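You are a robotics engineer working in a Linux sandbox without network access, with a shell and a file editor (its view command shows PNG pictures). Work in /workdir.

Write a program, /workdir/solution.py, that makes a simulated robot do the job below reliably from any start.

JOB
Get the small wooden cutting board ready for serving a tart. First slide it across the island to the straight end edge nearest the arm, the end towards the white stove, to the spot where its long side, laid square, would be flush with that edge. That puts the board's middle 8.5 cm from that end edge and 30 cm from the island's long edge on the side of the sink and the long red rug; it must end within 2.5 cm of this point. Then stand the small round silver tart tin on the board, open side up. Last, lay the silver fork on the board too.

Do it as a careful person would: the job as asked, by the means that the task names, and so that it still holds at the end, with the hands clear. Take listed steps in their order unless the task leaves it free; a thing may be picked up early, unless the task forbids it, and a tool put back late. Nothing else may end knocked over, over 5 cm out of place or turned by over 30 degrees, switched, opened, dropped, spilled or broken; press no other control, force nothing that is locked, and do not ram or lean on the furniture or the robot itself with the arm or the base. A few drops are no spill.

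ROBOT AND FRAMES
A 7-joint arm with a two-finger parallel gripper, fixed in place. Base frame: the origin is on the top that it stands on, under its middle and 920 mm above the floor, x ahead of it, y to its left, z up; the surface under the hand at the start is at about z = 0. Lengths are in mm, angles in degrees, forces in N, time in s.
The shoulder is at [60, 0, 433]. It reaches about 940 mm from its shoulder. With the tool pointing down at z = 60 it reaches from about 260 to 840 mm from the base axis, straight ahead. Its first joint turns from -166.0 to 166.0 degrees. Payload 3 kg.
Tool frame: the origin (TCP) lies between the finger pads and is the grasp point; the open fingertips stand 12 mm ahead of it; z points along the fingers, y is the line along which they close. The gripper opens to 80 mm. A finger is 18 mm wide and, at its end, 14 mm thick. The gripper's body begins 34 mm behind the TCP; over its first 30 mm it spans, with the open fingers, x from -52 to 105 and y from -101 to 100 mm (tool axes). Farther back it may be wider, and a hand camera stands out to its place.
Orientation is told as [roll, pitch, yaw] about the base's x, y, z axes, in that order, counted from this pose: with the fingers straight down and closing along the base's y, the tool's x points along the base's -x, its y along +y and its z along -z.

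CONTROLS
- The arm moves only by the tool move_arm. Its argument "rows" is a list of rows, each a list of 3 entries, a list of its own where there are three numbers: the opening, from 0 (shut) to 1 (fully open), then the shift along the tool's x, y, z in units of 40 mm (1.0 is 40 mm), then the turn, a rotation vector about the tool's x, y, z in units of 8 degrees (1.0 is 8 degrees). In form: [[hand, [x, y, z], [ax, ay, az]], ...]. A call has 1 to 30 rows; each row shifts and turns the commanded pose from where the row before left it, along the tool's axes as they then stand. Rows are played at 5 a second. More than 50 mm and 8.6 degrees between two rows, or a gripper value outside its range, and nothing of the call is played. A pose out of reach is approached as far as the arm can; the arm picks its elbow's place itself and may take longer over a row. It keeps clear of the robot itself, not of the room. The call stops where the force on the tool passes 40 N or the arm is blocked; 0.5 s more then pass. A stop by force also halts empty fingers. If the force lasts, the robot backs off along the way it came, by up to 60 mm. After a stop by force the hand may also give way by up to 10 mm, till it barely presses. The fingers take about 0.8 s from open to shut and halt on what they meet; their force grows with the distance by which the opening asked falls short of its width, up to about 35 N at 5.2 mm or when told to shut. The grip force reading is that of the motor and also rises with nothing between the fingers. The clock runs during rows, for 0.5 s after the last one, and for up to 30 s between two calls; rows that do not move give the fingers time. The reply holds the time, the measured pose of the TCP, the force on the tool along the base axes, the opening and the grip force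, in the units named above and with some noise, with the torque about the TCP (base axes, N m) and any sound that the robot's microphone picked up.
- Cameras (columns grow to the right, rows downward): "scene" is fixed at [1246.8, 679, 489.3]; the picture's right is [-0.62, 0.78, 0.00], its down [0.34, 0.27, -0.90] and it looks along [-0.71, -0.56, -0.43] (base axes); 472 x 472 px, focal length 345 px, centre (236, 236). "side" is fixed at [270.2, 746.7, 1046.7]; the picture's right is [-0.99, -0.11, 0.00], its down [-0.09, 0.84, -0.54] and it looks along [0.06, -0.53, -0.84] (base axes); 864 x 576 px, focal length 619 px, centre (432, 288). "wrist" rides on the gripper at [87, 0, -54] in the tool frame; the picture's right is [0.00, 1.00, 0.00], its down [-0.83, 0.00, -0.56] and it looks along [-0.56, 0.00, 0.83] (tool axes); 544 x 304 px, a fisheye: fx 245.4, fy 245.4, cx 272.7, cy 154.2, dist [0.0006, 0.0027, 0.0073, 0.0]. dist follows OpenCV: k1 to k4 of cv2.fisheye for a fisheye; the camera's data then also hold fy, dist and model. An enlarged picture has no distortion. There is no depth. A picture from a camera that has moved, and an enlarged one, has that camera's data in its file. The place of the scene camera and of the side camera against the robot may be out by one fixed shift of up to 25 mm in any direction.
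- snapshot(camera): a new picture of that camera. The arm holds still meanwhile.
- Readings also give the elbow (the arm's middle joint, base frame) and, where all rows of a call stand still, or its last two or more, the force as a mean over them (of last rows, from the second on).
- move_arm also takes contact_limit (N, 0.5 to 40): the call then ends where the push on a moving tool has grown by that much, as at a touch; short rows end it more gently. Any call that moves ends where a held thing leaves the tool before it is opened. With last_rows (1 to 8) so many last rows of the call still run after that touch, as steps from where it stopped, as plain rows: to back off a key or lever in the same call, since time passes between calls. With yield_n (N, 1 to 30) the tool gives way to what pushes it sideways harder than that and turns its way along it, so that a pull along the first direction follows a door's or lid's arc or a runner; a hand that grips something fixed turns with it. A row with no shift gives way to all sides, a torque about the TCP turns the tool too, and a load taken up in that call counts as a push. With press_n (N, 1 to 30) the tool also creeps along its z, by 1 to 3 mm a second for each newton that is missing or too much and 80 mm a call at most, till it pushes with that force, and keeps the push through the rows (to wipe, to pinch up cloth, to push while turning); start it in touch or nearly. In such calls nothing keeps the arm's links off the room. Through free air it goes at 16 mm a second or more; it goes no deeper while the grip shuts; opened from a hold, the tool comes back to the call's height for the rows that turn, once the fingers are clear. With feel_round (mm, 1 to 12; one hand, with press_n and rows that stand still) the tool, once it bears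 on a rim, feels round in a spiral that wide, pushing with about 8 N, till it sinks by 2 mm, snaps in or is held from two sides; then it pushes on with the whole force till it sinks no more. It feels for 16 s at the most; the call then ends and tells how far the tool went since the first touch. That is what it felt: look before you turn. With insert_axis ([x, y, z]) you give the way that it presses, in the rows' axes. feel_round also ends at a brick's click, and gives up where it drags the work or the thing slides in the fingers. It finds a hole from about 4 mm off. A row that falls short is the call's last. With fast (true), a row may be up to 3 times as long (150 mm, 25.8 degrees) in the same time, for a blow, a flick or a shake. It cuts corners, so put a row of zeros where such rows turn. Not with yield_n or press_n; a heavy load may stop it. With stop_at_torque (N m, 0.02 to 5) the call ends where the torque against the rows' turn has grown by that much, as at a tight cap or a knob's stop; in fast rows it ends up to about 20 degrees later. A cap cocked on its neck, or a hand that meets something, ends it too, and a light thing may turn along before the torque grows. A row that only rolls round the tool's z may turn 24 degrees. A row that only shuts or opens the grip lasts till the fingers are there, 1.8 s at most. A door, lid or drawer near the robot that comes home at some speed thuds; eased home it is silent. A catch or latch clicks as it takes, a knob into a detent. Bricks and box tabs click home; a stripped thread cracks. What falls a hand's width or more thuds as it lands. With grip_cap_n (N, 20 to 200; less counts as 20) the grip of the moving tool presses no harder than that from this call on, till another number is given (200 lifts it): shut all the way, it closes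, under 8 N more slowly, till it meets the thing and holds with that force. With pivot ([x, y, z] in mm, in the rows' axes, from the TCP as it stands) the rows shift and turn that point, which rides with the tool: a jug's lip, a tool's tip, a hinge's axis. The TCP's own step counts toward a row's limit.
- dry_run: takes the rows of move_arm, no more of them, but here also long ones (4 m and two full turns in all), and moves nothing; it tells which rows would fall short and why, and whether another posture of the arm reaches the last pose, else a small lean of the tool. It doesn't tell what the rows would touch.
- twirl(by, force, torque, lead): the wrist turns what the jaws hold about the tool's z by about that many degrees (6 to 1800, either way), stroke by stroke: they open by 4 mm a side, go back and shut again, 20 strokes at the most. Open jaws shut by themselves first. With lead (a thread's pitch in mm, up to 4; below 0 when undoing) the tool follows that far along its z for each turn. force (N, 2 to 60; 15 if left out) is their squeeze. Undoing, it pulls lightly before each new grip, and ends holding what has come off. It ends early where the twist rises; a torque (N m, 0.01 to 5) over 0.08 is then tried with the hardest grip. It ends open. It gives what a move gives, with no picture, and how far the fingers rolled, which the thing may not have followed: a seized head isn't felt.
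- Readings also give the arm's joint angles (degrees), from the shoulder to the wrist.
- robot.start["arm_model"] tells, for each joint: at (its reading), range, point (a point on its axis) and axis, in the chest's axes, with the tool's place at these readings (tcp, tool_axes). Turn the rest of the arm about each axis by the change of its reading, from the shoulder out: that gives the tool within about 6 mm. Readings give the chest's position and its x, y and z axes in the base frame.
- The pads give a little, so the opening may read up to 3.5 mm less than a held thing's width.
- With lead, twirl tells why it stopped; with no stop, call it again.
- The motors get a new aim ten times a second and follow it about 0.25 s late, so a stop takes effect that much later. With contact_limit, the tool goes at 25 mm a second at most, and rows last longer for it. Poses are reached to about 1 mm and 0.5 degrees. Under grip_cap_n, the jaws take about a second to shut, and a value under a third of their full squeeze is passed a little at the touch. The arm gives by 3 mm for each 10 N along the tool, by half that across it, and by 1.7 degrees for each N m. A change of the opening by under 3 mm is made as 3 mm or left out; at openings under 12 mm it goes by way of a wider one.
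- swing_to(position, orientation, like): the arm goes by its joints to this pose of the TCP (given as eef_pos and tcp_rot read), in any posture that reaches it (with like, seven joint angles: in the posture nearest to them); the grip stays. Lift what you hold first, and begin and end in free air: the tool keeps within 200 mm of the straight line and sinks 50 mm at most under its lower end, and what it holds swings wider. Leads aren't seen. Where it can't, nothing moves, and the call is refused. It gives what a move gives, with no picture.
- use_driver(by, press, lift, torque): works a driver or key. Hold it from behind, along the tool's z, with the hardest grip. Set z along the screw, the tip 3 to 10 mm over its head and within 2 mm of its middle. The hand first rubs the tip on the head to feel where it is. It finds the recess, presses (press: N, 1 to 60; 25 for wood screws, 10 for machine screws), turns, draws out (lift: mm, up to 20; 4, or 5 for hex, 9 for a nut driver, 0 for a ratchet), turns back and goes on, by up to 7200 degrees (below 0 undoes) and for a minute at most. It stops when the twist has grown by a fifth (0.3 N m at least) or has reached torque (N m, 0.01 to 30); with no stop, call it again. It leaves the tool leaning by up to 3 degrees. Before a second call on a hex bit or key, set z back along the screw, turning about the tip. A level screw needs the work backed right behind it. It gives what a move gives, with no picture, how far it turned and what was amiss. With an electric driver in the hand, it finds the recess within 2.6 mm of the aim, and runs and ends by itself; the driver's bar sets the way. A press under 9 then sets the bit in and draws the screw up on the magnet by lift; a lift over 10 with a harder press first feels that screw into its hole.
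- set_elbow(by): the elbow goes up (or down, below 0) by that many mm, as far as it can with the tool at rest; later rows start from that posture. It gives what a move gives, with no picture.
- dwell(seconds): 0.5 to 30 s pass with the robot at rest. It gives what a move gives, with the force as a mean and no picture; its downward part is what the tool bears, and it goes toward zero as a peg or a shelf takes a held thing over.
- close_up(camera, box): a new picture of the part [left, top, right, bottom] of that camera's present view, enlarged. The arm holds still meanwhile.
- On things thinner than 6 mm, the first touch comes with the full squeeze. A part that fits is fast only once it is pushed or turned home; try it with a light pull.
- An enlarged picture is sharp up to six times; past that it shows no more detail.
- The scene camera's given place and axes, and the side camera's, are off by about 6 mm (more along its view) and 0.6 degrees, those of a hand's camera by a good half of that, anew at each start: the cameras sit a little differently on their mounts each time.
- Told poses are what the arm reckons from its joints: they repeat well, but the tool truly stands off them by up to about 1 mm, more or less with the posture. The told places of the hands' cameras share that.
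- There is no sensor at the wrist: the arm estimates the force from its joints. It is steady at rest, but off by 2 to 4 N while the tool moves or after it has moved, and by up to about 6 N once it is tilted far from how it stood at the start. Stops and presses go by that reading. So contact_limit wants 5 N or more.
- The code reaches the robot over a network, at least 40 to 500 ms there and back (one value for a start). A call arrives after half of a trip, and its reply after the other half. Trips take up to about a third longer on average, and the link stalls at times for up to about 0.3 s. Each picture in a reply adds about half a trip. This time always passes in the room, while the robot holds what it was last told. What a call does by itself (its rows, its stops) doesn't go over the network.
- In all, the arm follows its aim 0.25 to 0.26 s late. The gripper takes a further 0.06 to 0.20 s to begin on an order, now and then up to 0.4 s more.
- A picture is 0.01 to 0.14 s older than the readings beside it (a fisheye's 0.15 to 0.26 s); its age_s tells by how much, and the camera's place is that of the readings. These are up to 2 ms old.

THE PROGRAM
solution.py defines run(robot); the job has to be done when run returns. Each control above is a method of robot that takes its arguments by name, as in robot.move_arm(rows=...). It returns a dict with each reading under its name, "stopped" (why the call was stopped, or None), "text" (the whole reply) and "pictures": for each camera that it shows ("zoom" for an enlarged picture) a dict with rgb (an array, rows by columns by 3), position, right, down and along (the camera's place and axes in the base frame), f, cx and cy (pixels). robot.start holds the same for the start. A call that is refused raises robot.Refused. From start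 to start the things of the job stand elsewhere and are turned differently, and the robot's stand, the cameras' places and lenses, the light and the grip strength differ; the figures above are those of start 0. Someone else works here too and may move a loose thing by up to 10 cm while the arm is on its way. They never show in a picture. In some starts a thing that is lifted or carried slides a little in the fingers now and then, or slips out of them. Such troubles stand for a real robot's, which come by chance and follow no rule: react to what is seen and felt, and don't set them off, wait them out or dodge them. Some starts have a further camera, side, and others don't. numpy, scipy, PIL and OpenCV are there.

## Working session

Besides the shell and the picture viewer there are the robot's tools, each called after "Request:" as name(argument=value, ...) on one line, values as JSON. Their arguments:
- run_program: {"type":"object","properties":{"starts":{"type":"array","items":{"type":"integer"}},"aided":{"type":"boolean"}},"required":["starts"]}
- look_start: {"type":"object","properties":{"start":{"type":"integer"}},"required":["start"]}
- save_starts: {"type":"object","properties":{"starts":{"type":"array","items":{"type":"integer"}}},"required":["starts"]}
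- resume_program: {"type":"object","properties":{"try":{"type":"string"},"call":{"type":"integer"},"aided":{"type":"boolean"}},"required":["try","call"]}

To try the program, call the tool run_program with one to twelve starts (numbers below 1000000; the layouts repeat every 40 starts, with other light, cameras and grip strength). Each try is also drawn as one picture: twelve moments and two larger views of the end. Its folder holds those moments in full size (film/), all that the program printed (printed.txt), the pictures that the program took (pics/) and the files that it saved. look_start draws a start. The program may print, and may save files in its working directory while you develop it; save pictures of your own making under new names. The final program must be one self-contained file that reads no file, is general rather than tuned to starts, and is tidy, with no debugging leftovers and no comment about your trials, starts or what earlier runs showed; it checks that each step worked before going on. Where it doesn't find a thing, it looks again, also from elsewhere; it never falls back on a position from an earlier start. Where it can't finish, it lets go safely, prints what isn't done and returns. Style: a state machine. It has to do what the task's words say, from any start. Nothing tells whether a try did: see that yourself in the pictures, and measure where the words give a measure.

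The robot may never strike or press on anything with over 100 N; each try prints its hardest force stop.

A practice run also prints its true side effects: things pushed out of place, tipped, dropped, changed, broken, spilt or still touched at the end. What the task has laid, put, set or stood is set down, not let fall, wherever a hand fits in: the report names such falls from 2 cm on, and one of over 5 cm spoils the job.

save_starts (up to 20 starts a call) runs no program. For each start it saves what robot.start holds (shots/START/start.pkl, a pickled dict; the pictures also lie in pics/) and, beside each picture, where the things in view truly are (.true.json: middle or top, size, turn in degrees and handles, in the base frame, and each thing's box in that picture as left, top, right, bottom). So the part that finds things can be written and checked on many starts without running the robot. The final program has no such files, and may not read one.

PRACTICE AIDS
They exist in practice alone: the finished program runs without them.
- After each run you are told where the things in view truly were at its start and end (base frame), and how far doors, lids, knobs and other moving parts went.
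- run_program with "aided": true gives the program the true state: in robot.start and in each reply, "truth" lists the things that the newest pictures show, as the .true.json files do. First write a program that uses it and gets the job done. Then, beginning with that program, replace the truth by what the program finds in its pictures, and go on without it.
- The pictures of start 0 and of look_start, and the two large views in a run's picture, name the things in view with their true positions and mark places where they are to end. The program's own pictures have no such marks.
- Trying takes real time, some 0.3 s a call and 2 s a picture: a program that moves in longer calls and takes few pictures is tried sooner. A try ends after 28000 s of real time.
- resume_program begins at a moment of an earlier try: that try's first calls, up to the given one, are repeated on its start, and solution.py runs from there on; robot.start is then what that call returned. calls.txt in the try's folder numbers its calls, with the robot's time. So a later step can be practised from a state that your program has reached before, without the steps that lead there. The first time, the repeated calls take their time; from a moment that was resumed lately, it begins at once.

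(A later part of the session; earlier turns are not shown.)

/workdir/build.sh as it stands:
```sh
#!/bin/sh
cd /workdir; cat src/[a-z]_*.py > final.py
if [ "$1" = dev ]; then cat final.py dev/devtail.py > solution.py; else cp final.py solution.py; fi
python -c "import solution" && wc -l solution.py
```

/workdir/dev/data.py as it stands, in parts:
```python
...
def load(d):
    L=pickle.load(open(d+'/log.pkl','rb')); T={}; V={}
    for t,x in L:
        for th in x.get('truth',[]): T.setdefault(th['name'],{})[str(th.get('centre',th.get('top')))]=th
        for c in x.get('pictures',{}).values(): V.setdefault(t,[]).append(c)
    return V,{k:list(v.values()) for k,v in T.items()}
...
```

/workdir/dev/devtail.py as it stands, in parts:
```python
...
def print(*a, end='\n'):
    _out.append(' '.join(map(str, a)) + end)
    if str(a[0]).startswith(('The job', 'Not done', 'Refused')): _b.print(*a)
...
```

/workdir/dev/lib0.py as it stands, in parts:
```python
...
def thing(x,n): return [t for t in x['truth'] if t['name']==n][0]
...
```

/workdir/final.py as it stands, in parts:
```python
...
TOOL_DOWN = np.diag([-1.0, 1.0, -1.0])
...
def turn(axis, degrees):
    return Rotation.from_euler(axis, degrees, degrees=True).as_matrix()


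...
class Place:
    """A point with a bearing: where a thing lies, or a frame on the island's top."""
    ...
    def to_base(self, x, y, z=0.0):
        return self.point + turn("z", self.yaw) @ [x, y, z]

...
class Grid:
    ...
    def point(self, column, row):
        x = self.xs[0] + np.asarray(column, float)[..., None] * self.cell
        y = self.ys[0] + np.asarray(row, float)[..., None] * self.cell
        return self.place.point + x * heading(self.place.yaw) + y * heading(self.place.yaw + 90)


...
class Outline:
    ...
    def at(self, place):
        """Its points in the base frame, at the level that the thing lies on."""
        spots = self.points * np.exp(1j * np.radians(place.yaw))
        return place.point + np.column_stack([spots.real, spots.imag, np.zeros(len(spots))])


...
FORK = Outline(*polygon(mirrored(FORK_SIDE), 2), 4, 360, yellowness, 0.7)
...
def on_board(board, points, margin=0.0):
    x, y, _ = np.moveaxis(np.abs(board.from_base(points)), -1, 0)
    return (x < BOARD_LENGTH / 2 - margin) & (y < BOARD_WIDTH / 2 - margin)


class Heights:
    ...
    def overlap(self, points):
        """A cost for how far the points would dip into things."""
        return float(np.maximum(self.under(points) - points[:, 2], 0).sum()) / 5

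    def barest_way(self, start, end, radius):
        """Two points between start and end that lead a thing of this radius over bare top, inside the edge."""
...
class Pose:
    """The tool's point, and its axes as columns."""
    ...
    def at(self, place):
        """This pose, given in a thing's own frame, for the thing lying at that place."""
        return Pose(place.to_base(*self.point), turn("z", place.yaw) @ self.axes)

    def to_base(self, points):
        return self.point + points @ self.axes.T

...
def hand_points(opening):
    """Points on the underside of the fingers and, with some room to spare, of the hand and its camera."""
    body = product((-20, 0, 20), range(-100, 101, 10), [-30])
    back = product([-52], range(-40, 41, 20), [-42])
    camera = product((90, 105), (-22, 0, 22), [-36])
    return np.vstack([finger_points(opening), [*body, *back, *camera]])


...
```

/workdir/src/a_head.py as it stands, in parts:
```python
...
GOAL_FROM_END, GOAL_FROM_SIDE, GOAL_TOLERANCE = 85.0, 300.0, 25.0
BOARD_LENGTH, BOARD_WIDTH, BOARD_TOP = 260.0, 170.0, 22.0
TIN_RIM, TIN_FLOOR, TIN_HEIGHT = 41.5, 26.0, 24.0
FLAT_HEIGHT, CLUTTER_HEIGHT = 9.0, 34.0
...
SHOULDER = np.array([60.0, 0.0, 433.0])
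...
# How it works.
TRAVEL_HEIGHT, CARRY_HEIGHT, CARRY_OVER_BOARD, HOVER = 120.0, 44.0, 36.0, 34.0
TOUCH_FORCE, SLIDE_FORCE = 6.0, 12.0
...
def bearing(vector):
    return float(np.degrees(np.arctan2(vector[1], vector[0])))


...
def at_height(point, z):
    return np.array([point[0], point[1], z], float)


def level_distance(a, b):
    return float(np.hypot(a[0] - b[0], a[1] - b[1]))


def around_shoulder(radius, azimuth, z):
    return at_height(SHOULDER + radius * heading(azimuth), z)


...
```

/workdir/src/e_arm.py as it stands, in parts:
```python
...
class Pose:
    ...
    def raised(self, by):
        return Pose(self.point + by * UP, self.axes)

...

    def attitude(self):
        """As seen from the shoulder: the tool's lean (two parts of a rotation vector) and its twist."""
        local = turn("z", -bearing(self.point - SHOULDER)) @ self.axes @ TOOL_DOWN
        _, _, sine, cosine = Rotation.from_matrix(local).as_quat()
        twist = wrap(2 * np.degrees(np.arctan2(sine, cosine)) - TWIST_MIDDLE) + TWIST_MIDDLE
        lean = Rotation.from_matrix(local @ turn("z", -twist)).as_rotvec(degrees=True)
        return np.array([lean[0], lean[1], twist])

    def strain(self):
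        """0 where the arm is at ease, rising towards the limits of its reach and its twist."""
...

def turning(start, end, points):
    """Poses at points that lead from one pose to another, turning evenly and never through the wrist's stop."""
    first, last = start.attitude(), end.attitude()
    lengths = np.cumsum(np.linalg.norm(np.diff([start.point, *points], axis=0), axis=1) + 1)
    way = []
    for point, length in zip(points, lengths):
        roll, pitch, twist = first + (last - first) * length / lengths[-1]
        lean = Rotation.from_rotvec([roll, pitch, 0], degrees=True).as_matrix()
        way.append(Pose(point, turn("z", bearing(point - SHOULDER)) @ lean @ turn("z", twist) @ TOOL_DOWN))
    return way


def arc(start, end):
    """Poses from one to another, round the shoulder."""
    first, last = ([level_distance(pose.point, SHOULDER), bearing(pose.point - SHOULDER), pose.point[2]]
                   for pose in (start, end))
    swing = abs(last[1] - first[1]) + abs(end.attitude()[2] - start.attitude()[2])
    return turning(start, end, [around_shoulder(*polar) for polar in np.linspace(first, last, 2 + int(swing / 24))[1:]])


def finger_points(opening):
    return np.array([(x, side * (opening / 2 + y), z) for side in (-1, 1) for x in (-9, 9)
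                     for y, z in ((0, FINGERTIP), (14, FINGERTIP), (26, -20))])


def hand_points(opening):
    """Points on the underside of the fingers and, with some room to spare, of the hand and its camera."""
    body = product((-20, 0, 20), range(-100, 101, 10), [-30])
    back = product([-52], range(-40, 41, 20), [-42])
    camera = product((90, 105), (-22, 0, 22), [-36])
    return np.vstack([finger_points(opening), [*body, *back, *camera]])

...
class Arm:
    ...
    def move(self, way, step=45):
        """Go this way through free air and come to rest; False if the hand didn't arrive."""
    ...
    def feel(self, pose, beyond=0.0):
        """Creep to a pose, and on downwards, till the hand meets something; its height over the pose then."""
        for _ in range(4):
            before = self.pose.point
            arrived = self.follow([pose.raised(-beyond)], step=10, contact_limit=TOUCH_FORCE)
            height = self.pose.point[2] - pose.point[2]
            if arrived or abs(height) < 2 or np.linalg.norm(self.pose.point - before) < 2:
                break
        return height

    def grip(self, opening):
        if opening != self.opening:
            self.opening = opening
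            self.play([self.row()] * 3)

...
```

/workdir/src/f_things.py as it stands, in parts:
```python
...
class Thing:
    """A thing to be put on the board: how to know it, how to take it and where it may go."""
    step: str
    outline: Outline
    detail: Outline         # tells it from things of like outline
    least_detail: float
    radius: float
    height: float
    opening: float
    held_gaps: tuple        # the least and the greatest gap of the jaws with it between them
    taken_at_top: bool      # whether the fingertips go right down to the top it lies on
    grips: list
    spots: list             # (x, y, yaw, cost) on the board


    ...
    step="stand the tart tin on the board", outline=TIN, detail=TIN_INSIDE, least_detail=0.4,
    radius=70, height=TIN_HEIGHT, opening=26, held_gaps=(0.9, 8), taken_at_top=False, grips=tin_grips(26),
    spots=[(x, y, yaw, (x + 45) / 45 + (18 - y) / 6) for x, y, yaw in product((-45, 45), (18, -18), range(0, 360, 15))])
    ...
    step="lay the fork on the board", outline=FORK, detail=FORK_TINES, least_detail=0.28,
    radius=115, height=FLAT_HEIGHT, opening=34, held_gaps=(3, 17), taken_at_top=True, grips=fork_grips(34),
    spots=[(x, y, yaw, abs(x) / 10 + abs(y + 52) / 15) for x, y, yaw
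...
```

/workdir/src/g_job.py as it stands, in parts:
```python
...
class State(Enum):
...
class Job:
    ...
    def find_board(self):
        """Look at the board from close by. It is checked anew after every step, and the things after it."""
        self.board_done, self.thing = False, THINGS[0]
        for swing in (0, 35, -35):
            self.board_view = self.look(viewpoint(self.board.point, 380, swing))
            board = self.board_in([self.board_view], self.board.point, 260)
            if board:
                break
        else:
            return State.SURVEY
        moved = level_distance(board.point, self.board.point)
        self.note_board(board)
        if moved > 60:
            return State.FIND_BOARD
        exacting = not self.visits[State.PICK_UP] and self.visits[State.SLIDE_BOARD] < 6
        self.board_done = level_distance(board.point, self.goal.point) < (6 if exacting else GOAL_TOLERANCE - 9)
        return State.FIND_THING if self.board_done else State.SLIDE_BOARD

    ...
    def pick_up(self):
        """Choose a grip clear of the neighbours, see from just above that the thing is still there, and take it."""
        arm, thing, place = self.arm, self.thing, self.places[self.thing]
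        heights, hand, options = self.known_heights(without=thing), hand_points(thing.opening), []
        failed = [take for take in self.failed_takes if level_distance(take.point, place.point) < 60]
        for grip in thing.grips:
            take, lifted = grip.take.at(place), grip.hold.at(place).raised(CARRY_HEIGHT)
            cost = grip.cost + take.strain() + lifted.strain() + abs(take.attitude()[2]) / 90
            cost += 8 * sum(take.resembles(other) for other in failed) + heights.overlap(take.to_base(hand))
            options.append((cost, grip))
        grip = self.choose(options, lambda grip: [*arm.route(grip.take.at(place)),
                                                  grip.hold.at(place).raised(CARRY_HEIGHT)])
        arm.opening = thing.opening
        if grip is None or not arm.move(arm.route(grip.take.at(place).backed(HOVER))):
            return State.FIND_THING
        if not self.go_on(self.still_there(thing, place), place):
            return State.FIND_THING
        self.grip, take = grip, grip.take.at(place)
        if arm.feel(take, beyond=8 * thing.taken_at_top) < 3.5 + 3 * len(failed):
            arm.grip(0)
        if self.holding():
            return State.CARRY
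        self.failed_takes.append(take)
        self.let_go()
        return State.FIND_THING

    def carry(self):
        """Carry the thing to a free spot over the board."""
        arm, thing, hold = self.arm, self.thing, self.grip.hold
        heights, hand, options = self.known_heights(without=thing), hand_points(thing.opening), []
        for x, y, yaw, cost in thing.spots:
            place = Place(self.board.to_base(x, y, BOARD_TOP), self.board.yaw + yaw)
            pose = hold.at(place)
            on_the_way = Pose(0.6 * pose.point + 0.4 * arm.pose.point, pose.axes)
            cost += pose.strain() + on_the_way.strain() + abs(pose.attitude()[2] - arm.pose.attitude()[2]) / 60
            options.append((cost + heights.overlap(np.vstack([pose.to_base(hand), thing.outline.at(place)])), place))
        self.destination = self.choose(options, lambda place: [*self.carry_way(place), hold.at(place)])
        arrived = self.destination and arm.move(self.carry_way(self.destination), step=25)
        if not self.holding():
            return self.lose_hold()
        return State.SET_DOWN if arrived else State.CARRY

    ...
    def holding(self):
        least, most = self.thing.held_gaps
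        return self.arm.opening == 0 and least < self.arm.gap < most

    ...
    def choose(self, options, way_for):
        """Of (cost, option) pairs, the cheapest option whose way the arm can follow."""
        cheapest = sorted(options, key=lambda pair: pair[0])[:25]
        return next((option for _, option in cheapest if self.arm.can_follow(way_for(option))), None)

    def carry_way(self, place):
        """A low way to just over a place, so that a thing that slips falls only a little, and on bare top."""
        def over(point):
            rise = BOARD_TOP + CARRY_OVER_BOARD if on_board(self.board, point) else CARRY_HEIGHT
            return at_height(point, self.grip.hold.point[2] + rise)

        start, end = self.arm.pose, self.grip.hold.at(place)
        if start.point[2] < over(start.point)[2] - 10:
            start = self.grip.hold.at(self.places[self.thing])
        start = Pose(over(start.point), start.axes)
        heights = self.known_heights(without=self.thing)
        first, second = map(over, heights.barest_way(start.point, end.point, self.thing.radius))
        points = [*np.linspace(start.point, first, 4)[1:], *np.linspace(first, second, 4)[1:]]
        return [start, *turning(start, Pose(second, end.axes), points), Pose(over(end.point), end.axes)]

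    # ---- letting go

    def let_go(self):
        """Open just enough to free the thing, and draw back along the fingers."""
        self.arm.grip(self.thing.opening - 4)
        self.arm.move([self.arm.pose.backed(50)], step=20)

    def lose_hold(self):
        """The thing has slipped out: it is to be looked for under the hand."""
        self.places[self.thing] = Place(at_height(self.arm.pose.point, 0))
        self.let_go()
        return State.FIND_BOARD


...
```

```bash
cd /workdir && cat dev/devtail.py; cat dev/trace.py; cat dev/summ.py; cat runs/012_start12/dev.txt; ls runs/012_start12
```

```text
# ======================= development only =======================
import pickle as _pk, time as _time
import builtins as _b
_out = []
def print(*a, end='\n'):
    _out.append(' '.join(map(str, a)) + end)
    if str(a[0]).startswith(('The job', 'Not done', 'Refused')): _b.print(*a)
class _Log:
    def __init__(s, robot): s._r = robot; s.start = robot.start; s.Refused = robot.Refused; s.log = [('start', {}, {k: v for k, v in robot.start.items() if k != 'pictures'})]; s.truth = {}; s.note(robot.start); s.t = 0; s.n = 0
    def note(s, x):
        for t in x.get('truth', []) or []: s.truth[t['name']] = t
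    def __getattr__(s, name):
        def call(**k):
            x = getattr(s._r, name)(**k); s.note(x); s.t = x.get('t', s.t); s.n += 1
            s.log.append((name, k, x))
            if name == 'dry_run':
                if 'every row is in reach' not in x['text']: print('      dry:', x['text'][:230].replace('\n', ' '))
            elif x.get('stopped') or 'short' in x['text'] or 'sound' in x['text'] or 'heard' in x['text']:
                if not ('contact_limit' in k and 'as much as was asked' in str(x.get('stopped'))): print('      #%d %s stopped: %s | z %.1f F %s gap %s %s' % (s.n, name, str(x.get('stopped'))[:110], x['eef_pos'][2], x['wrist_force'], x['finger_gap'], [l for l in x['text'].split('\n') if 'short' in l or 'sound' in l or 'heard' in l]))
            return x
        return call
_NAMES = {id(BOARD): 'bread board', id(TIN): 'tart tin', id(FORK): 'silver fork'}
def _err(job, outline, p):
    if p is None: return 'None'
    t = job.robot.truth.get(_NAMES[id(outline)]); g = job.goal.from_base(p.point).round().astype(int).tolist()
    s = '%s s%.2f at %s yaw %.0f' % (_NAMES[id(outline)], p.score, g, wrap(p.yaw - job.goal.yaw))
    if t: s += ' ERR %.1f / %.1f (tilt %s)' % (level_distance(p.point, t['centre']), wrap(p.yaw - t['yaw'], outline.period) if outline.period else 0, t.get('tilt'))
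    return s
def _wrap(cls, name, after):
    f = getattr(cls, name)
    def g(self, *a, **k):
        r = f(self, *a, **k); after(self, r, *a, **k); return r
    setattr(cls, name, g)
def _state(name):
    f = getattr(Job, name)
    def g(self):
        print('%s #%d t=%.0f' % (name.upper(), self.robot.n, self.robot.t)); r = f(self)
        if name == 'survey' and self.goal is not None:
            I = self.robot.truth.get('island end'); print('   mount', self.arm.mount.round(1), 'wood %.2f' % self.heights.least_wood, 'goal', self.goal.point.round(), round(self.goal.yaw, 1), end=' ')
            print('ERR', Place(Place(np.array(I['top']), I['yaw']).to_base(-280.7, 393.9), I['yaw']).from_base(self.goal.point).round(1) if I else '')
        return r
    setattr(Job, name, g)
for _s in State:
    if _s is not State.END: _state(_s.name.lower())
_wrap(Job, 'board_in', lambda j, r, *a, **k: print('   board_in', _err(j, BOARD, r)))
_wrap(Job, 'examine', lambda j, r, th, *a: print('   examine', _err(j, th.outline, r), a[1]))
_wrap(Job, 'go_on', lambda j, r, ok, p: ok or print('   NOT AS EXPECTED; go on', r))
_wrap(Heights, 'barest_way', lambda h, r, *a: print('   via', [h.goal.from_base(p)[:2].round().tolist() for p in r]))
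def _ch(j, r, options, way_for):
    if r is None: print('   choose None'); return
    c = [c for c, o in options if o is r][0]; p = r.take.at(j.places[j.thing]) if isinstance(r, Grip) else r[0] if isinstance(r, tuple) else j.grip.hold.at(r)
    print('   choose cost %.1f (best %.1f)' % (c, min(c for c, _ in options)), 'att', p.attitude().round(), 'strain %.1f' % p.strain(), 'gripcost %.1f' % r.cost if isinstance(r, Grip) else j.board.from_base((r[0] if isinstance(r, tuple) else r).point).round())
_wrap(Job, 'choose', _ch)
_wrap(Arm, 'feel', lambda a, r, *x, **k: print('   feel %.1f' % r, 'q', np.round(a.reading['joint angles']).astype(int).tolist()))
_wrap(Arm, 'grip', lambda a, r, o: print('   grip', o, 'gap', a.gap, 'force', a.reading['gripper_force']))
_wrap(Arm, 'move', lambda a, r, way, **k: r or print('   MOVE FAILED', a.pose.point.round(), way[-1].point.round(), a.reading['joint angles']))
def run(robot):
    log = _Log(robot); job = Job(log)
    try: job.run()
    finally:
        print('end t=%.0f calls %d' % (log.t, log.n))
        open('dev.txt', 'w').write(''.join(_out))
        _pk.dump((log.log, job.arm.mount, job.goal and (job.goal.point, job.goal.yaw)), open('log.pkl', 'wb'))
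import sys,pickle,numpy as np
d,name=sys.argv[1:3]; lo,hi=(int(x) for x in sys.argv[3:5])
L,m,g=pickle.load(open(d+'/log.pkl','rb'))
for i,(n,k,x) in enumerate(L):
    if lo<=i<=hi and n!='dry_run':
        t=[t for t in x.get('truth',[]) if t['name']==name]; t=t and (t[0]['centre'],t[0]['yaw'],t[0].get('tilt'))
        if 'eef_pos' not in x: print(i,n,t); continue
        print(i,len(k.get('rows',[])),*['%s=%s'%(a[:5],b) for a,b in k.items() if a not in('rows','camera')],'t',x.get('t'),np.round(x['eef_pos'],1).tolist(),np.round(x['tcp_rot']).astype(int).tolist(),'F',x['wrist_force'],'gap',x['finger_gap'],t or '', *[l for l in x['text'].split('\n') if 'hear' in l or 'sound' in l])
import sys,glob,re,collections
for d in sorted(glob.glob('/workdir/runs/%s_*'%sys.argv[1]),key=lambda s:int(s.split('start')[1])):
    try: t=open(d+'/dev.txt').read()
    except: print(d,'no dev.txt'); continue
    c=collections.Counter(re.findall(r'^([A-Z_]+) #',t,re.M))
    f=lambda p:[float(x) for x in re.findall(p,t)]
    print(d.split('/')[-1],' '.join('%s%d'%(k[:2]+k.split('_')[-1][0].lower(),v) for k,v in c.items()),'| slips',t.count('held thing left'),'veto',t.count('NOT AS'),'none',len(re.findall(r'(examine|board_in|choose) None',t)),'dry',t.count('dry:'),'movefail',t.count('MOVE FAILED')-t.count('held thing left'),'otherstops',len([l for l in t.split('\n') if 'stopped:' in l and 'held thing' not in l]),
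      '| maxcost',max(f(r'choose cost (\S+)') or [0]),'maxerr',max(f(r'ERR ([\d.]+) /') or [0]),'minscore',[min(f(n+r' s([\d.]+)') or [0]) for n in ('board','tin','fork')],*re.findall(r'ERR (\[.*\])',t)[:1],t.strip().split('\n')[-2][:40],t.strip().split('\n')[-1])
SURVEY #0 t=0
   board_in bread board s0.77 at [-80, -123, 0] yaw 0 ERR 2.3 / 0.2 (tilt 0)
   mount [ 0.4  1.   3.1  0.3 -0.2 -0.3] wood 0.24 goal [432. 606.   0.] -44.8 ERR [-2.9 -0.2  0. ]
FIND_BOARD #14 t=25
   board_in bread board s0.75 at [-82, -122, 0] yaw 0 ERR 4.2 / 0.2 (tilt 0)
SLIDE_BOARD #16 t=30
   choose cost -0.6 (best -0.6) att [  0.   0. -24.] strain 0.0 [  0. -25.  34.]
   feel 0.3 q [78, 51, -7, 108, 15, 22, 14]
FIND_BOARD #24 t=42
   board_in bread board s0.71 at [-1, -5, 0] yaw 2 ERR 2.8 / -0.2 (tilt 0)
FIND_THING #26 t=45
   examine tart tin s0.91 at [693, -73, 0] yaw 0 ERR 3.1 / 0.0 (tilt 0) 0
PICK_UP #39 t=65
   choose cost 0.5 (best 0.5) att [ 15. -16. -48.] strain 0.0 gripcost 0.0
   feel -0.0 q [10, 78, -14, 58, 50, 36, 14]
   grip 0 gap 6.4 force 22.9
CARRY #44 t=74
   via [[552.0, -220.0], [269.0, -60.0]]
   choose cost 0.1 (best 0.1) att [ 18. -16. -43.] strain 0.0 [-45.  18.  22.]
   via [[552.0, -220.0], [269.0, -60.0]]
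SET_DOWN #48 t=84
   feel 2.2 q [55, 60, 5, 89, 43, 21, 1]
   grip 22 gap 21.6 force 0.0
FIND_BOARD #56 t=95
   board_in bread board s0.71 at [-1, -5, 0] yaw 2 ERR 2.5 / -0.1 (tilt 0)
FIND_THING #58 t=98
   examine tart tin s0.90 at [-48, 9, 22] yaw 0 ERR 3.9 / 0.0 (tilt 0) 0
FIND_THING #61 t=100
   examine silver fork s0.78 at [794, -173, 0] yaw 15 ERR 3.3 / 0.5 (tilt 0) 0
PICK_UP #65 t=108
   choose cost 5.4 (best 5.4) att [ -8. -18. -25.] strain 1.2 gripcost 4.0
   feel 0.1 q [12, 86, -28, 52, 29, 30, 19]
   grip 0 gap 10.4 force 23.0
CARRY #70 t=116
   via [[550.0, -220.0], [321.0, -100.0]]
   choose cost 1.7 (best 1.7) att [20. -4. 79.] strain 0.0 [  0. -52.  22.]
   via [[550.0, -220.0], [321.0, -100.0]]
SET_DOWN #74 t=127
   feel 1.3 q [30, 61, 27, 97, -7, 26, -87]
   grip 30 gap 29.6 force 0.1
FIND_BOARD #78 t=132
   board_in bread board s0.72 at [-1, -5, 0] yaw 2 ERR 2.6 / -0.1 (tilt 0)
FIND_THING #80 t=136
   examine tart tin s0.89 at [-48, 9, 22] yaw 0 ERR 4.0 / 0.0 (tilt 0) 0
FIND_THING #83 t=138
   examine silver fork s0.85 at [1, -57, 22] yaw -178 ERR 4.2 / -0.2 (tilt 0) 0
The job is done.
end t=141 calls 86
calls.txt
dev.txt
film
film.png
log.pkl
pics
printed.txt
solution.py
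```

```bash
cd /workdir && cat runs/012_start5/dev.txt; cat runs/012_start5/printed.txt | tail -20
```

```text
SURVEY #0 t=0
   board_in bread board s0.65 at [-63, -317, 0] yaw 0 ERR 1.9 / -0.1 (tilt 0)
   mount [ 1.8  1.9 -5.  -0.2 -0.2 -0.3] wood 0.29 goal [585. 171.   0.] 269.9 ERR [-0.1  0.6  0. ]
FIND_BOARD #13 t=22
   board_in bread board s0.76 at [-63, -317, 0] yaw 0 ERR 1.9 / -0.1 (tilt 0)
SLIDE_BOARD #15 t=28
   choose cost 3.5 (best 3.5) att [  0.   0. -49.] strain 0.0 [-60.  45.  34.]
   feel 0.1 q [31, 40, 6, 139, -76, 4, 111]
FIND_BOARD #23 t=42
   board_in bread board s0.74 at [-3, -74, 0] yaw -3 ERR 1.8 / 0.1 (tilt 0)
SLIDE_BOARD #25 t=45
   choose cost -0.6 (best -0.6) att [  0.   0. -25.] strain 0.0 [ -0. -25.  34.]
   feel 0.4 q [-3, 44, 15, 131, -59, 12, 70]
FIND_BOARD #33 t=56
   board_in bread board s0.75 at [-4, -1, 0] yaw 0 ERR 1.3 / 0.9 (tilt 0)
FIND_THING #35 t=58
   examine tart tin s0.89 at [703, 6, 0] yaw 0 ERR 1.5 / 0.0 (tilt 0) 0
PICK_UP #48 t=79
   choose cost 0.0 (best 0.0) att [22. -1. -2.] strain 0.0 gripcost 0.0
   NOT AS EXPECTED; go on False
FIND_THING #51 t=83
   examine tart tin s0.88 at [611, 31, 0] yaw 0 ERR 0.4 / 0.0 (tilt 0) 0
PICK_UP #54 t=85
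   choose cost 0.0 (best 0.0) att [22.  1.  1.] strain 0.0 gripcost 0.0
   feel -0.0 q [-67, 74, 30, 73, -11, 43, -8]
   grip 0 gap 3.9 force 41.3
CARRY #59 t=93
   via [[445.0, -60.0], [347.0, -60.0]]
   choose cost 0.0 (best 0.0) att [24.  1.  2.] strain 0.0 [-45.  18.  22.]
   via [[445.0, -60.0], [347.0, -60.0]]
SET_DOWN #63 t=103
   feel 6.9 q [-29, 62, 40, 109, -27, 30, 1]
   grip 22 gap 22.1 force 0.1
FIND_BOARD #68 t=109
   board_in bread board s0.75 at [-4, -1, 0] yaw 0 ERR 1.3 / 0.9 (tilt 0)
FIND_THING #70 t=112
   examine tart tin s0.88 at [-47, 16, 22] yaw 0 ERR 2.3 / 0.0 (tilt 0) 0
FIND_THING #73 t=114
   examine silver fork s0.80 at [791, -296, 0] yaw 0 ERR 1.1 / 0.0 (tilt 0) 0
PICK_UP #77 t=122
   choose cost 1.0 (best 1.0) att [ -2.  -5. -21.] strain 0.0 gripcost 0.2
      #81 move_arm stopped: stopped in row 5: the force on the tool passed its limit at 40 N (the readings are from after the stop); the c | z 12.9 F [0.3, 0.2, 0.8] gap 33.9 []
   feel 0.2 q [-75, 58, 5, 97, -17, 20, 33]
   grip 0 gap 10.1 force 40.9
CARRY #82 t=130
   via [[547.0, -220.0], [317.0, -100.0]]
   choose cost 1.5 (best 1.5) att [ 5. -2. 71.] strain 0.0 [  0. -52.  22.]
   via [[547.0, -220.0], [317.0, -100.0]]
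      #84 move_arm stopped: stopped in row 4: the held thing left the tool; the commanded pose is now the measured one | z 56.7 F [1.2, -0.2, 0.4] gap 0.0 []
   MOVE FAILED [ 295. -583.   57.] [532. 159.  71.] [-75.9, 50.2, 6.8, 106.1, -18.5, 20.0, 28.0]
   grip 30 gap 30.0 force 0.0
FIND_BOARD #86 t=135
   board_in bread board s0.74 at [-4, -1, 0] yaw 0 ERR 1.3 / 0.9 (tilt 0)
FIND_THING #88 t=141
   examine tart tin s0.88 at [-46, 16, 22] yaw 0 ERR 2.2 / 0.0 (tilt 0) 0
FIND_THING #91 t=143
   examine silver fork s0.80 at [788, -296, 0] yaw -1 ERR 0.8 / 0.3 (tilt 0) 0
PICK_UP #94 t=150
   choose cost 0.6 (best 0.6) att [ -2.  -5. -21.] strain 0.0 gripcost 0.2
   feel 0.1 q [-73, 58, 3, 99, -13, 19, 32]
   grip 0 gap 10.4 force 40.4
CARRY #99 t=158
   via [[544.0, -220.0], [316.0, -100.0]]
   choose cost 1.6 (best 1.6) att [ 5. -2. 71.] strain 0.0 [  0. -52.  22.]
   via [[544.0, -220.0], [316.0, -100.0]]
SET_DOWN #103 t=170
   feel 0.1 q [-27, 54, 34, 124, -70, 24, -26]
   grip 30 gap 29.7 force 0.0
FIND_BOARD #107 t=176
   board_in bread board s0.74 at [-4, -1, 0] yaw 0 ERR 1.3 / 0.9 (tilt 0)
FIND_THING #109 t=180
   examine tart tin s0.88 at [-47, 16, 22] yaw 0 ERR 2.3 / 0.0 (tilt 0) 0
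FIND_THING #112 t=182
   examine silver fork s0.83 at [-3, -54, 22] yaw -179 ERR 2.7 / -0.5 (tilt 0) 0
The job is done.
end t=184 calls 115
The job is done.
```

```bash
cd /workdir && python - <<'E'
import pickle,numpy as np
L,m,g=pickle.load(open('runs/012_start12/log.pkl','rb'))
last=None
for i,(n,k,x) in enumerate(L):
    for t in x.get('truth',[]) or []:
        if 'walnut' in t['name']:
            print(i,n,t['name'],t['centre'],t['yaw']) if (t['name'],tuple(t['centre']))not in (last or set()) else None
            last=(last or set())|{(t['name'],tuple(t['centre']))}
print(g)
E
python dev/trace.py runs/012_start12 'tart tin' 39 50; python dev/trace.py runs/012_start5 'silver fork' 78 84
```

```text
5 move_arm walnut [556.0, -84.0, 13.0] -58.0
29 move_arm walnut [754.0, 101.0, 13.0] -52.0
29 move_arm walnut [831.0, 150.0, 13.0] -46.0
72 move_arm walnut [706.0, 121.0, 13.0] -122.0
(array([431.8368981 , 605.95234557,   0.        ]), np.float64(-44.79908265130493))
39 close_up ([873.0, 63.0, 12.0], -45.0, 0)
41 14 t 70.1 [836.2, 29.4, 53.9] [22, 0, -45] F [-2.7, -2.1, 0.4] gap 25.6 ([873.0, 63.0, 12.0], -45.0, 0)
42 snapshot ([873.0, 63.0, 12.0], -45.0, 0)
43 4 conta=6.0 t 72.2 [844.6, 37.9, 22.7] [22, 0, -45] F [0.0, -0.5, 1.3] gap 25.6 ([873.0, 63.0, 12.0], -45.0, 0)
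44 3 t 73.8 [846.1, 38.3, 26.0] [23, 0, -45] F [0.5, 0.6, 5.3] gap 6.4 ([872.0, 64.0, 13.0], -42.0, 3)
46 30 t 80.5 [527.5, 453.4, 70.1] [24, 1, 17] F [-0.2, -1.4, -1.0] gap 4.6 ([517.0, 487.0, 52.0], 26.0, 10)
47 10 t 83.1 [419.1, 611.3, 80.2] [24, 1, 17] F [-0.2, -0.5, -1.0] gap 4.6 ([409.0, 645.0, 62.0], 26.0, 10)
48 3 t 84.3 [418.4, 610.7, 81.4] [24, 0, 17] F [-0.8, 0.2, -0.9] gap 4.6 ([408.0, 645.0, 64.0], 26.0, 10)
49 snapshot ([408.0, 645.0, 64.0], 26.0, 10)
50 7 conta=6.0 t 86.6 [417.9, 610.3, 53.9] [24, 0, 17] F [0.0, 0.3, 1.8] gap 4.8 ([407.0, 644.0, 37.0], 28.0, 8)
79 8 t 126.4 [287.0, -601.6, 46.7] [0, -5, -90] F [0.5, 1.0, 0.1] gap 33.9 ([287.0, -619.0, 5.0], -90.0, 0)
80 snapshot ([287.0, -619.0, 5.0], -90.0, 0)
81 5 conta=6.0 t 128.9 [288.0, -605.7, 12.9] [0, -5, -90] F [0.3, 0.2, 0.8] gap 33.9 ([287.0, -619.0, 5.0], -90.0, 0)
82 3 t 130.5 [288.0, -605.8, 12.8] [0, -5, -90] F [0.3, 0.2, 0.8] gap 10.1 ([288.0, -619.0, 5.0], -91.0, 0)
84 30 t 131.9 [294.7, -583.4, 56.7] [0, -5, -83] F [1.2, -0.2, 0.4] gap 0.0 ([287.0, -617.0, 5.0], -91.0, 0)
```

View /workdir/runs/012_start12/film.png

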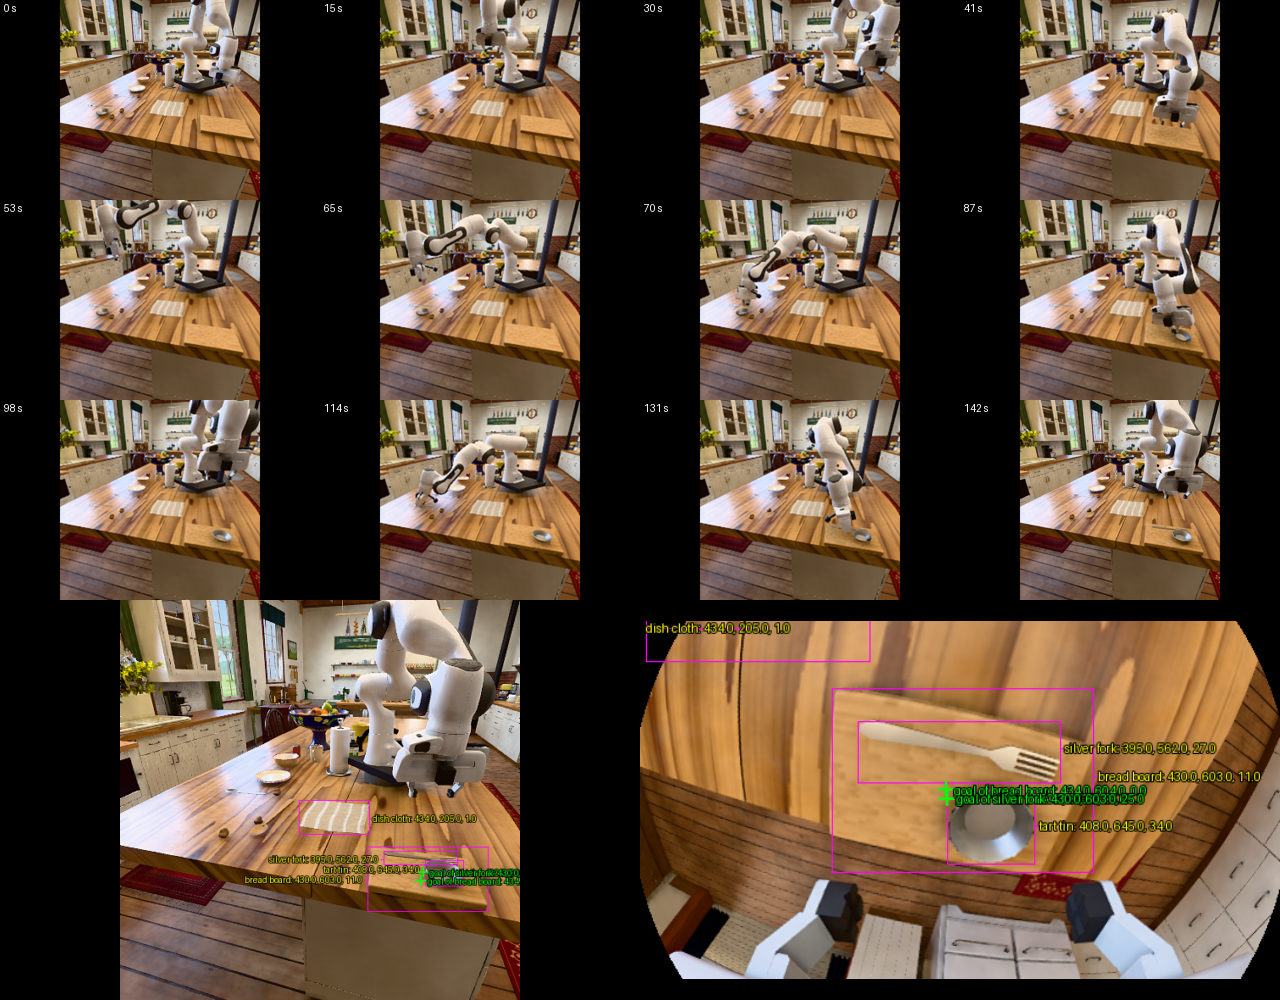

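```bash
cd /workdir && python - <<'E'
import pickle,numpy as np
L,m,g=pickle.load(open('runs/012_start12/log.pkl','rb'))
for i,(n,k,x) in enumerate(L):
    if 36<=i<=74 and n!='dry_run':
        print(i,n,len(k.get('rows',[])),np.round(x.get('eef_pos',[0])).tolist(),np.round(x.get('tcp_rot',[0])).tolist(),[(t['centre'][:2],t['yaw']) for t in x.get('truth',[]) or [] if 'walnut' in t['name']], list(x.get('pictures',{})))
E
python dev/trace.py runs/012_start12 'silver fork' 64 74; ls runs/012_start12/pics | head -80
```

```text
36 snapshot 0 [0] [0] [] ['wrist']
37 move_arm 17 [843.0, 65.0, 228.0] [0.0, 0.0, 5.0] [([831.0, 150.0], -46.0), ([754.0, 101.0], -52.0), ([556.0, -84.0], -58.0)] []
38 snapshot 0 [0] [0] [([831.0, 150.0], -46.0), ([754.0, 101.0], -52.0), ([556.0, -84.0], -58.0)] ['wrist']
39 close_up 0 [0] [0] [([831.0, 150.0], -46.0), ([754.0, 101.0], -52.0), ([556.0, -84.0], -58.0)] ['zoom']
41 move_arm 14 [836.0, 29.0, 54.0] [22.0, -0.0, -45.0] [([754.0, 101.0], -52.0), ([831.0, 150.0], -46.0), ([556.0, -84.0], -58.0)] []
42 snapshot 0 [0] [0] [([754.0, 101.0], -52.0), ([831.0, 150.0], -46.0), ([556.0, -84.0], -58.0)] ['wrist']
43 move_arm 4 [845.0, 38.0, 23.0] [22.0, -0.0, -45.0] [([754.0, 101.0], -52.0), ([831.0, 150.0], -46.0), ([556.0, -84.0], -58.0)] []
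44 move_arm 3 [846.0, 38.0, 26.0] [23.0, -0.0, -45.0] [([754.0, 101.0], -52.0), ([831.0, 150.0], -46.0), ([556.0, -84.0], -58.0)] []
46 move_arm 30 [528.0, 453.0, 70.0] [24.0, 1.0, 17.0] [([754.0, 101.0], -52.0), ([831.0, 150.0], -46.0)] []
47 move_arm 10 [419.0, 611.0, 80.0] [24.0, 1.0, 17.0] [] []
48 move_arm 3 [418.0, 611.0, 81.0] [24.0, 0.0, 17.0] [] []
49 snapshot 0 [0] [0] [] ['wrist']
50 move_arm 7 [418.0, 610.0, 54.0] [24.0, -0.0, 17.0] [] []
51 move_arm 4 [418.0, 611.0, 52.0] [25.0, -0.0, 17.0] [] []
52 move_arm 4 [419.0, 611.0, 48.0] [25.0, -0.0, 17.0] [] []
53 move_arm 4 [419.0, 611.0, 48.0] [24.0, 0.0, 17.0] [] []
54 move_arm 3 [419.0, 611.0, 47.0] [24.0, 0.0, 17.0] [] []
55 move_arm 5 [424.0, 591.0, 91.0] [24.0, 0.0, 17.0] [] []
56 move_arm 3 [425.0, 592.0, 93.0] [24.0, 0.0, 17.0] [] []
57 move_arm 12 [411.0, 574.0, 318.0] [0.0, 5.0, 58.0] [] []
58 snapshot 0 [0] [0] [] ['wrist']
59 move_arm 7 [405.0, 646.0, 218.0] [0.0, 6.0, 62.0] [] []
60 snapshot 0 [0] [0] [] ['wrist']
61 close_up 0 [0] [0] [] ['zoom']
62 move_arm 25 [844.0, -74.0, 230.0] [0.0, -0.0, -6.0] [([754.0, 101.0], -52.0), ([831.0, 150.0], -46.0), ([556.0, -84.0], -58.0)] []
63 move_arm 3 [843.0, -74.0, 226.0] [0.0, -0.0, -5.0] [([754.0, 101.0], -52.0), ([831.0, 150.0], -46.0), ([556.0, -84.0], -58.0)] []
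64 snapshot 0 [0] [0] [([754.0, 101.0], -52.0), ([831.0, 150.0], -46.0), ([556.0, -84.0], -58.0)] ['wrist']
65 close_up 0 [0] [0] [([754.0, 101.0], -52.0), ([831.0, 150.0], -46.0), ([556.0, -84.0], -58.0)] ['zoom']
67 move_arm 9 [850.0, -64.0, 47.0] [-0.0, -20.0, -29.0] [([754.0, 101.0], -52.0), ([831.0, 150.0], -46.0), ([556.0, -84.0], -58.0)] []
68 snapshot 0 [0] [0] [([754.0, 101.0], -52.0), ([831.0, 150.0], -46.0), ([556.0, -84.0], -58.0)] ['wrist']
69 move_arm 5 [859.0, -68.0, 14.0] [0.0, -20.0, -29.0] [([754.0, 101.0], -52.0), ([831.0, 150.0], -46.0), ([556.0, -84.0], -58.0)] []
70 move_arm 3 [859.0, -68.0, 14.0] [0.0, -20.0, -29.0] [([754.0, 101.0], -52.0), ([831.0, 150.0], -46.0), ([556.0, -84.0], -58.0)] []
72 move_arm 30 [534.0, 386.0, 63.0] [-0.0, -20.0, 137.0] [([706.0, 121.0], -122.0), ([831.0, 150.0], -46.0)] []
73 move_arm 11 [406.0, 558.0, 73.0] [-0.0, -20.0, 137.0] [] []
74 move_arm 3 [403.0, 555.0, 72.0] [-0.0, -20.0, 137.0] [] []
64 snapshot ([871.0, -79.0, 5.0], -30.0, 0)
65 close_up ([871.0, -79.0, 5.0], -30.0, 0)
67 9 t 111.8 [849.8, -63.7, 46.6] [0, -20, -29] F [-1.2, 0.8, 0.0] gap 34.2 ([871.0, -79.0, 5.0], -30.0, 0)
68 snapshot ([871.0, -79.0, 5.0], -30.0, 0)
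69 5 conta=6.0 t 114.4 [858.8, -68.1, 14.5] [0, -20, -29] F [-0.7, 0.3, 3.2] gap 34.0 ([871.0, -79.0, 5.0], -30.0, 0)
70 3 t 116.0 [858.8, -68.1, 14.5] [0, -20, -29] F [-0.7, 0.7, 1.4] gap 10.4 ([872.0, -78.0, 5.0], -31.0, 0)
72 30 t 122.7 [533.5, 386.1, 63.3] [0, -20, 137] F [-0.8, -1.6, 0.0] gap 10.0 ([523.0, 395.0, 51.0], 136.0, 3)
73 11 t 125.5 [406.1, 557.7, 73.0] [0, -20, 137] F [-1.0, 0.5, -1.3] gap 9.6 ([398.0, 565.0, 60.0], 136.0, 7)
74 3 t 126.7 [402.8, 555.3, 72.2] [0, -20, 137] F [0.9, -0.5, -0.5] gap 9.6 ([395.0, 563.0, 59.0], 136.0, 7)
000_scene.json
000_scene.png
000_side.json
000_side.png
000_wrist.json
000_wrist.png
005_wrist.json
005_wrist.png
007_wrist.json
007_wrist.png
010_wrist.json
010_wrist.png
012_wrist.json
012_wrist.png
015_wrist.json
015_wrist.png
017_wrist.json
017_wrist.png
020_wrist.json
020_wrist.png
025_wrist.json
025_wrist.png
032_wrist.json
032_wrist.png
035_wrist.json
035_wrist.png
037_wrist.json
037_wrist.png
040_wrist.json
040_wrist.png
042_wrist.json
042_wrist.png
045_wrist.json
045_wrist.png
048_wrist.json
048_wrist.png
049_zoom.json
049_zoom.png
053_wrist.json
053_wrist.png
061_wrist.json
061_wrist.png
073_wrist.json
073_wrist.png
075_wrist.json
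075_wrist.png
076_zoom.json
076_zoom.png
080_wrist.json
080_wrist.png
081_zoom.json
081_zoom.png
084_wrist.json
084_wrist.png
093_wrist.json
093_wrist.png
099_wrist.json
099_wrist.png
102_wrist.json
102_wrist.png
103_zoom.json
103_zoom.png
105_wrist.json
105_wrist.png
106_zoom.json
106_zoom.png
```

```bash
cd /workdir && python - <<'E'
import pickle,numpy as np
from final import *
L,m,g=pickle.load(open('runs/012_start12/log.pkl','rb'))
x=L[70][2]; P=Pose(np.array(x['eef_pos']),turn('xyz',x['tcp_rot'])@TOOL_DOWN)
fork=Place(np.array([872,-78,0.]),-31); pts=FORK.at(fork); loc=(pts-P.point)@P.axes
w=np.array([754,101,0])
for i,(o,s,r) in enumerate(L[72][1]['rows']):
    P=Pose(P.point+P.axes@np.array(s)*40,P.axes@Rotation.from_rotvec(np.array(r)*8,degrees=True).as_matrix())
    q=P.to_base(loc); d=np.hypot(*(q-w)[:,:2].T); j=d.argmin()
    h=P.to_base(hand_points(0)); 
    print(i,P.point.round(),'fork z %.0f..%.0f'%(q[:,2].min(),q[:,2].max()),'nearest to walnut %.0f at z %.0f'%(d[j],q[j,2]),'hand min z %.0f'%h[12:,2].min())
E
```

```text
0 [859. -69.  36.] fork z 22..22 nearest to walnut 133 at z 22 hand min z 34
1 [860. -69.  58.] fork z 43..44 nearest to walnut 134 at z 44 hand min z 56
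2 [844. -58.  58.] fork z 41..46 nearest to walnut 125 at z 46 hand min z 58
3 [828. -47.  58.] fork z 38..48 nearest to walnut 120 at z 47 hand min z 60
4 [812. -36.  58.] fork z 36..50 nearest to walnut 115 at z 48 hand min z 63
5 [796. -25.  58.] fork z 33..52 nearest to walnut 113 at z 50 hand min z 65
6 [780. -14.  58.] fork z 31..53 nearest to walnut 110 at z 48 hand min z 68
7 [764.  -4.  58.] fork z 29..55 nearest to walnut 102 at z 45 hand min z 70
8 [748.   7.  58.] fork z 27..56 nearest to walnut 89 at z 35 hand min z 72
9 [732.  18.  58.] fork z 25..58 nearest to walnut 65 at z 33 hand min z 74
10 [716.  29.  58.] fork z 24..59 nearest to walnut 42 at z 32 hand min z 75
11 [699.  40.  58.] fork z 23..59 nearest to walnut 17 at z 28 hand min z 77
12 [683.  51.  58.] fork z 22..60 nearest to walnut 10 at z 26 hand min z 78
13 [667.  62.  58.] fork z 21..60 nearest to walnut 15 at z 25 hand min z 79
14 [661.  83.  58.] fork z 22..60 nearest to walnut 45 at z 28 hand min z 78
15 [654. 103.  58.] fork z 22..60 nearest to walnut 72 at z 32 hand min z 78
16 [648. 124.  58.] fork z 22..59 nearest to walnut 98 at z 33 hand min z 77
17 [641. 144.  58.] fork z 23..59 nearest to walnut 113 at z 46 hand min z 75
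18 [635. 165.  58.] fork z 25..57 nearest to walnut 119 at z 52 hand min z 73
19 [628. 185.  58.] fork z 27..56 nearest to walnut 118 at z 53 hand min z 71
20 [622. 206.  58.] fork z 29..54 nearest to walnut 120 at z 54 hand min z 69
21 [615. 227.  58.] fork z 31..52 nearest to walnut 124 at z 52 hand min z 66
22 [609. 247.  58.] fork z 35..50 nearest to walnut 134 at z 50 hand min z 64
23 [602. 268.  58.] fork z 38..48 nearest to walnut 148 at z 48 hand min z 61
24 [596. 288.  58.] fork z 41..46 nearest to walnut 166 at z 46 hand min z 58
25 [589. 309.  58.] fork z 43..44 nearest to walnut 187 at z 44 hand min z 56
26 [575. 328.  59.] fork z 45..45 nearest to walnut 211 at z 45 hand min z 57
27 [561. 347.  61.] fork z 46..46 nearest to walnut 235 at z 46 hand min z 58
28 [546. 366.  62.] fork z 47..47 nearest to walnut 258 at z 47 hand min z 60
29 [532. 385.  63.] fork z 48..48 nearest to walnut 282 at z 48 hand min z 61
```

```bash
cd /workdir && python - <<'E'
import re
def sub(f,a,b):
    s=open(f).read(); assert s.count(a)==1,(f,a,s.count(a)); open(f,'w').write(s.replace(a,b))
f='src/e_arm.py'
s=open(f).read()
i,j=s.index('def turning('),s.index('def finger_points')
s=s[:i]+'''def arc(start, end):
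    """Poses from one to another, round the shoulder, turning evenly and never through the wrist's stop."""
    first, last = (np.array([level_distance(pose.point, SHOULDER), pose.azimuth(), pose.point[2], *pose.attitude()])
                   for pose in (start, end))
    swing = abs(last[1] - first[1]) + abs(last[5] - first[5])
    way = []
    for radius, azimuth, z, roll, pitch, twist in np.linspace(first, last, 2 + int(swing / 24))[1:]:
        lean = Rotation.from_rotvec([roll, pitch, 0], degrees=True).as_matrix()
        way.append(Pose(around_shoulder(radius, azimuth, z), turn("z", azimuth) @ lean @ turn("z", twist) @ TOOL_DOWN))
    return way


def swivel(start, point, twist):
    """Poses on a straight line to a point that add this twist about the vertical, so that a load stays level."""
    return [Pose(spot, turn("z", bearing(spot - SHOULDER) - start.azimuth() + part) @ start.axes)
            for spot, part in zip(np.linspace(start.point, point, 4)[1:], np.linspace(0, twist, 4)[1:])]


'''+s[j:]
open(f,'w').write(s)
sub(f,'''    def attitude(self):
''','''    def azimuth(self):
        return bearing(self.point - SHOULDER)

    def attitude(self):
''')
sub(f,'turn("z", -bearing(self.point - SHOULDER)) @ self.axes @ TOOL_DOWN','turn("z", -self.azimuth()) @ self.axes @ TOOL_DOWN')
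sub(f,'step=10, contact_limit=TOUCH_FORCE','step=2.5, contact_limit=TOUCH_FORCE')
sub('src/a_head.py','TRAVEL_HEIGHT, CARRY_HEIGHT, CARRY_OVER_BOARD, HOVER = 120.0, 44.0, 36.0, 34.0','TRAVEL_HEIGHT, CARRY_OVER_BOARD, HOVER = 120.0, 36.0, 34.0')
f='src/f_things.py'
sub(f,'''    height: float
    opening: float
''','''    height: float
    lift: float             # how high it is carried over the island
    opening: float
''')
sub(f,'radius=70, height=TIN_HEIGHT, opening=26,','radius=70, height=TIN_HEIGHT, lift=46, opening=26,')
sub(f,'radius=115, height=FLAT_HEIGHT, opening=34,','radius=115, height=FLAT_HEIGHT, lift=54, opening=34,')
f='src/g_job.py'
sub(f,'grip.hold.at(place).raised(CARRY_HEIGHT)\n','grip.hold.at(place).raised(thing.lift)\n')
sub(f,'grip.hold.at(place).raised(CARRY_HEIGHT)])','grip.hold.at(place).raised(thing.lift)])')
s=open(f).read()
i,j=s.index('        for x, y, yaw, cost in thing.spots:'),s.index('        if not self.holding():\n            return self.lose_hold()\n        return State.SET_DOWN')
s=s[:i]+'''        via = heights.barest_way(arm.pose.point, self.board.point, thing.radius)
        for x, y, yaw, cost in thing.spots:
            place = Place(self.board.to_base(x, y, BOARD_TOP), self.board.yaw + yaw)
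            pose = hold.at(place)
            cost += sum(step.strain() for step in self.carry_way(via, place))
            cost += abs(pose.attitude()[2] - arm.pose.attitude()[2]) / 60
            options.append((cost + heights.overlap(np.vstack([pose.to_base(hand), thing.outline.at(place)])), place))
        self.destination = self.choose(options, lambda place: [*self.carry_way(via, place), hold.at(place)])
        arrived = self.destination and arm.move(self.carry_way(via, self.destination), step=25)
'''+s[j:]
i,j=s.index('    def carry_way('),s.index('    # ---- letting go')
s=s[:i]+'''    def carry_way(self, via, place):
        """A low way by two points to just over a place, so that a thing that slips falls only a little."""
        def over(point):
            rise = BOARD_TOP + CARRY_OVER_BOARD if on_board(self.board, point) else self.thing.lift
            return at_height(point, hold.point[2] + rise)

        hold, start = self.grip.hold, self.arm.pose
        if start.point[2] < over(start.point)[2] - 10:
            start = hold.at(self.places[self.thing])
        start, end = (Pose(over(pose.point), pose.axes) for pose in (start, hold.at(place)))
        way = [start, *swivel(start, over(via[0]), 0)]
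        return [*way, *swivel(way[-1], over(via[1]), end.attitude()[2] - start.attitude()[2]), end]

'''+s[j:]
open(f,'w').write(s)
sub(f,'''            arm.move(self.carry_way(self.destination), step=25)
        if not''','''            via = self.heights.barest_way(arm.pose.point, self.destination.point, self.thing.radius)
            arm.move(self.carry_way(via, self.destination), step=25)
        if not''')
sub(f,'''        exacting = not self.visits[State.PICK_UP] and self.visits[State.SLIDE_BOARD] < 6
        self.board_done = level_distance(board.point, self.goal.point) < (6 if exacting else GOAL_TOLERANCE - 9)
''','''        off, askew = level_distance(board.point, self.goal.point), abs(board.yaw - self.goal.yaw)
        exacting = not self.visits[State.PICK_UP] and self.visits[State.SLIDE_BOARD] < 6
        self.board_done = off < 6 and askew < 3.5 if exacting else off < GOAL_TOLERANCE - 9
''')
E
./build.sh dev
```

```text
1177 solution.py
```

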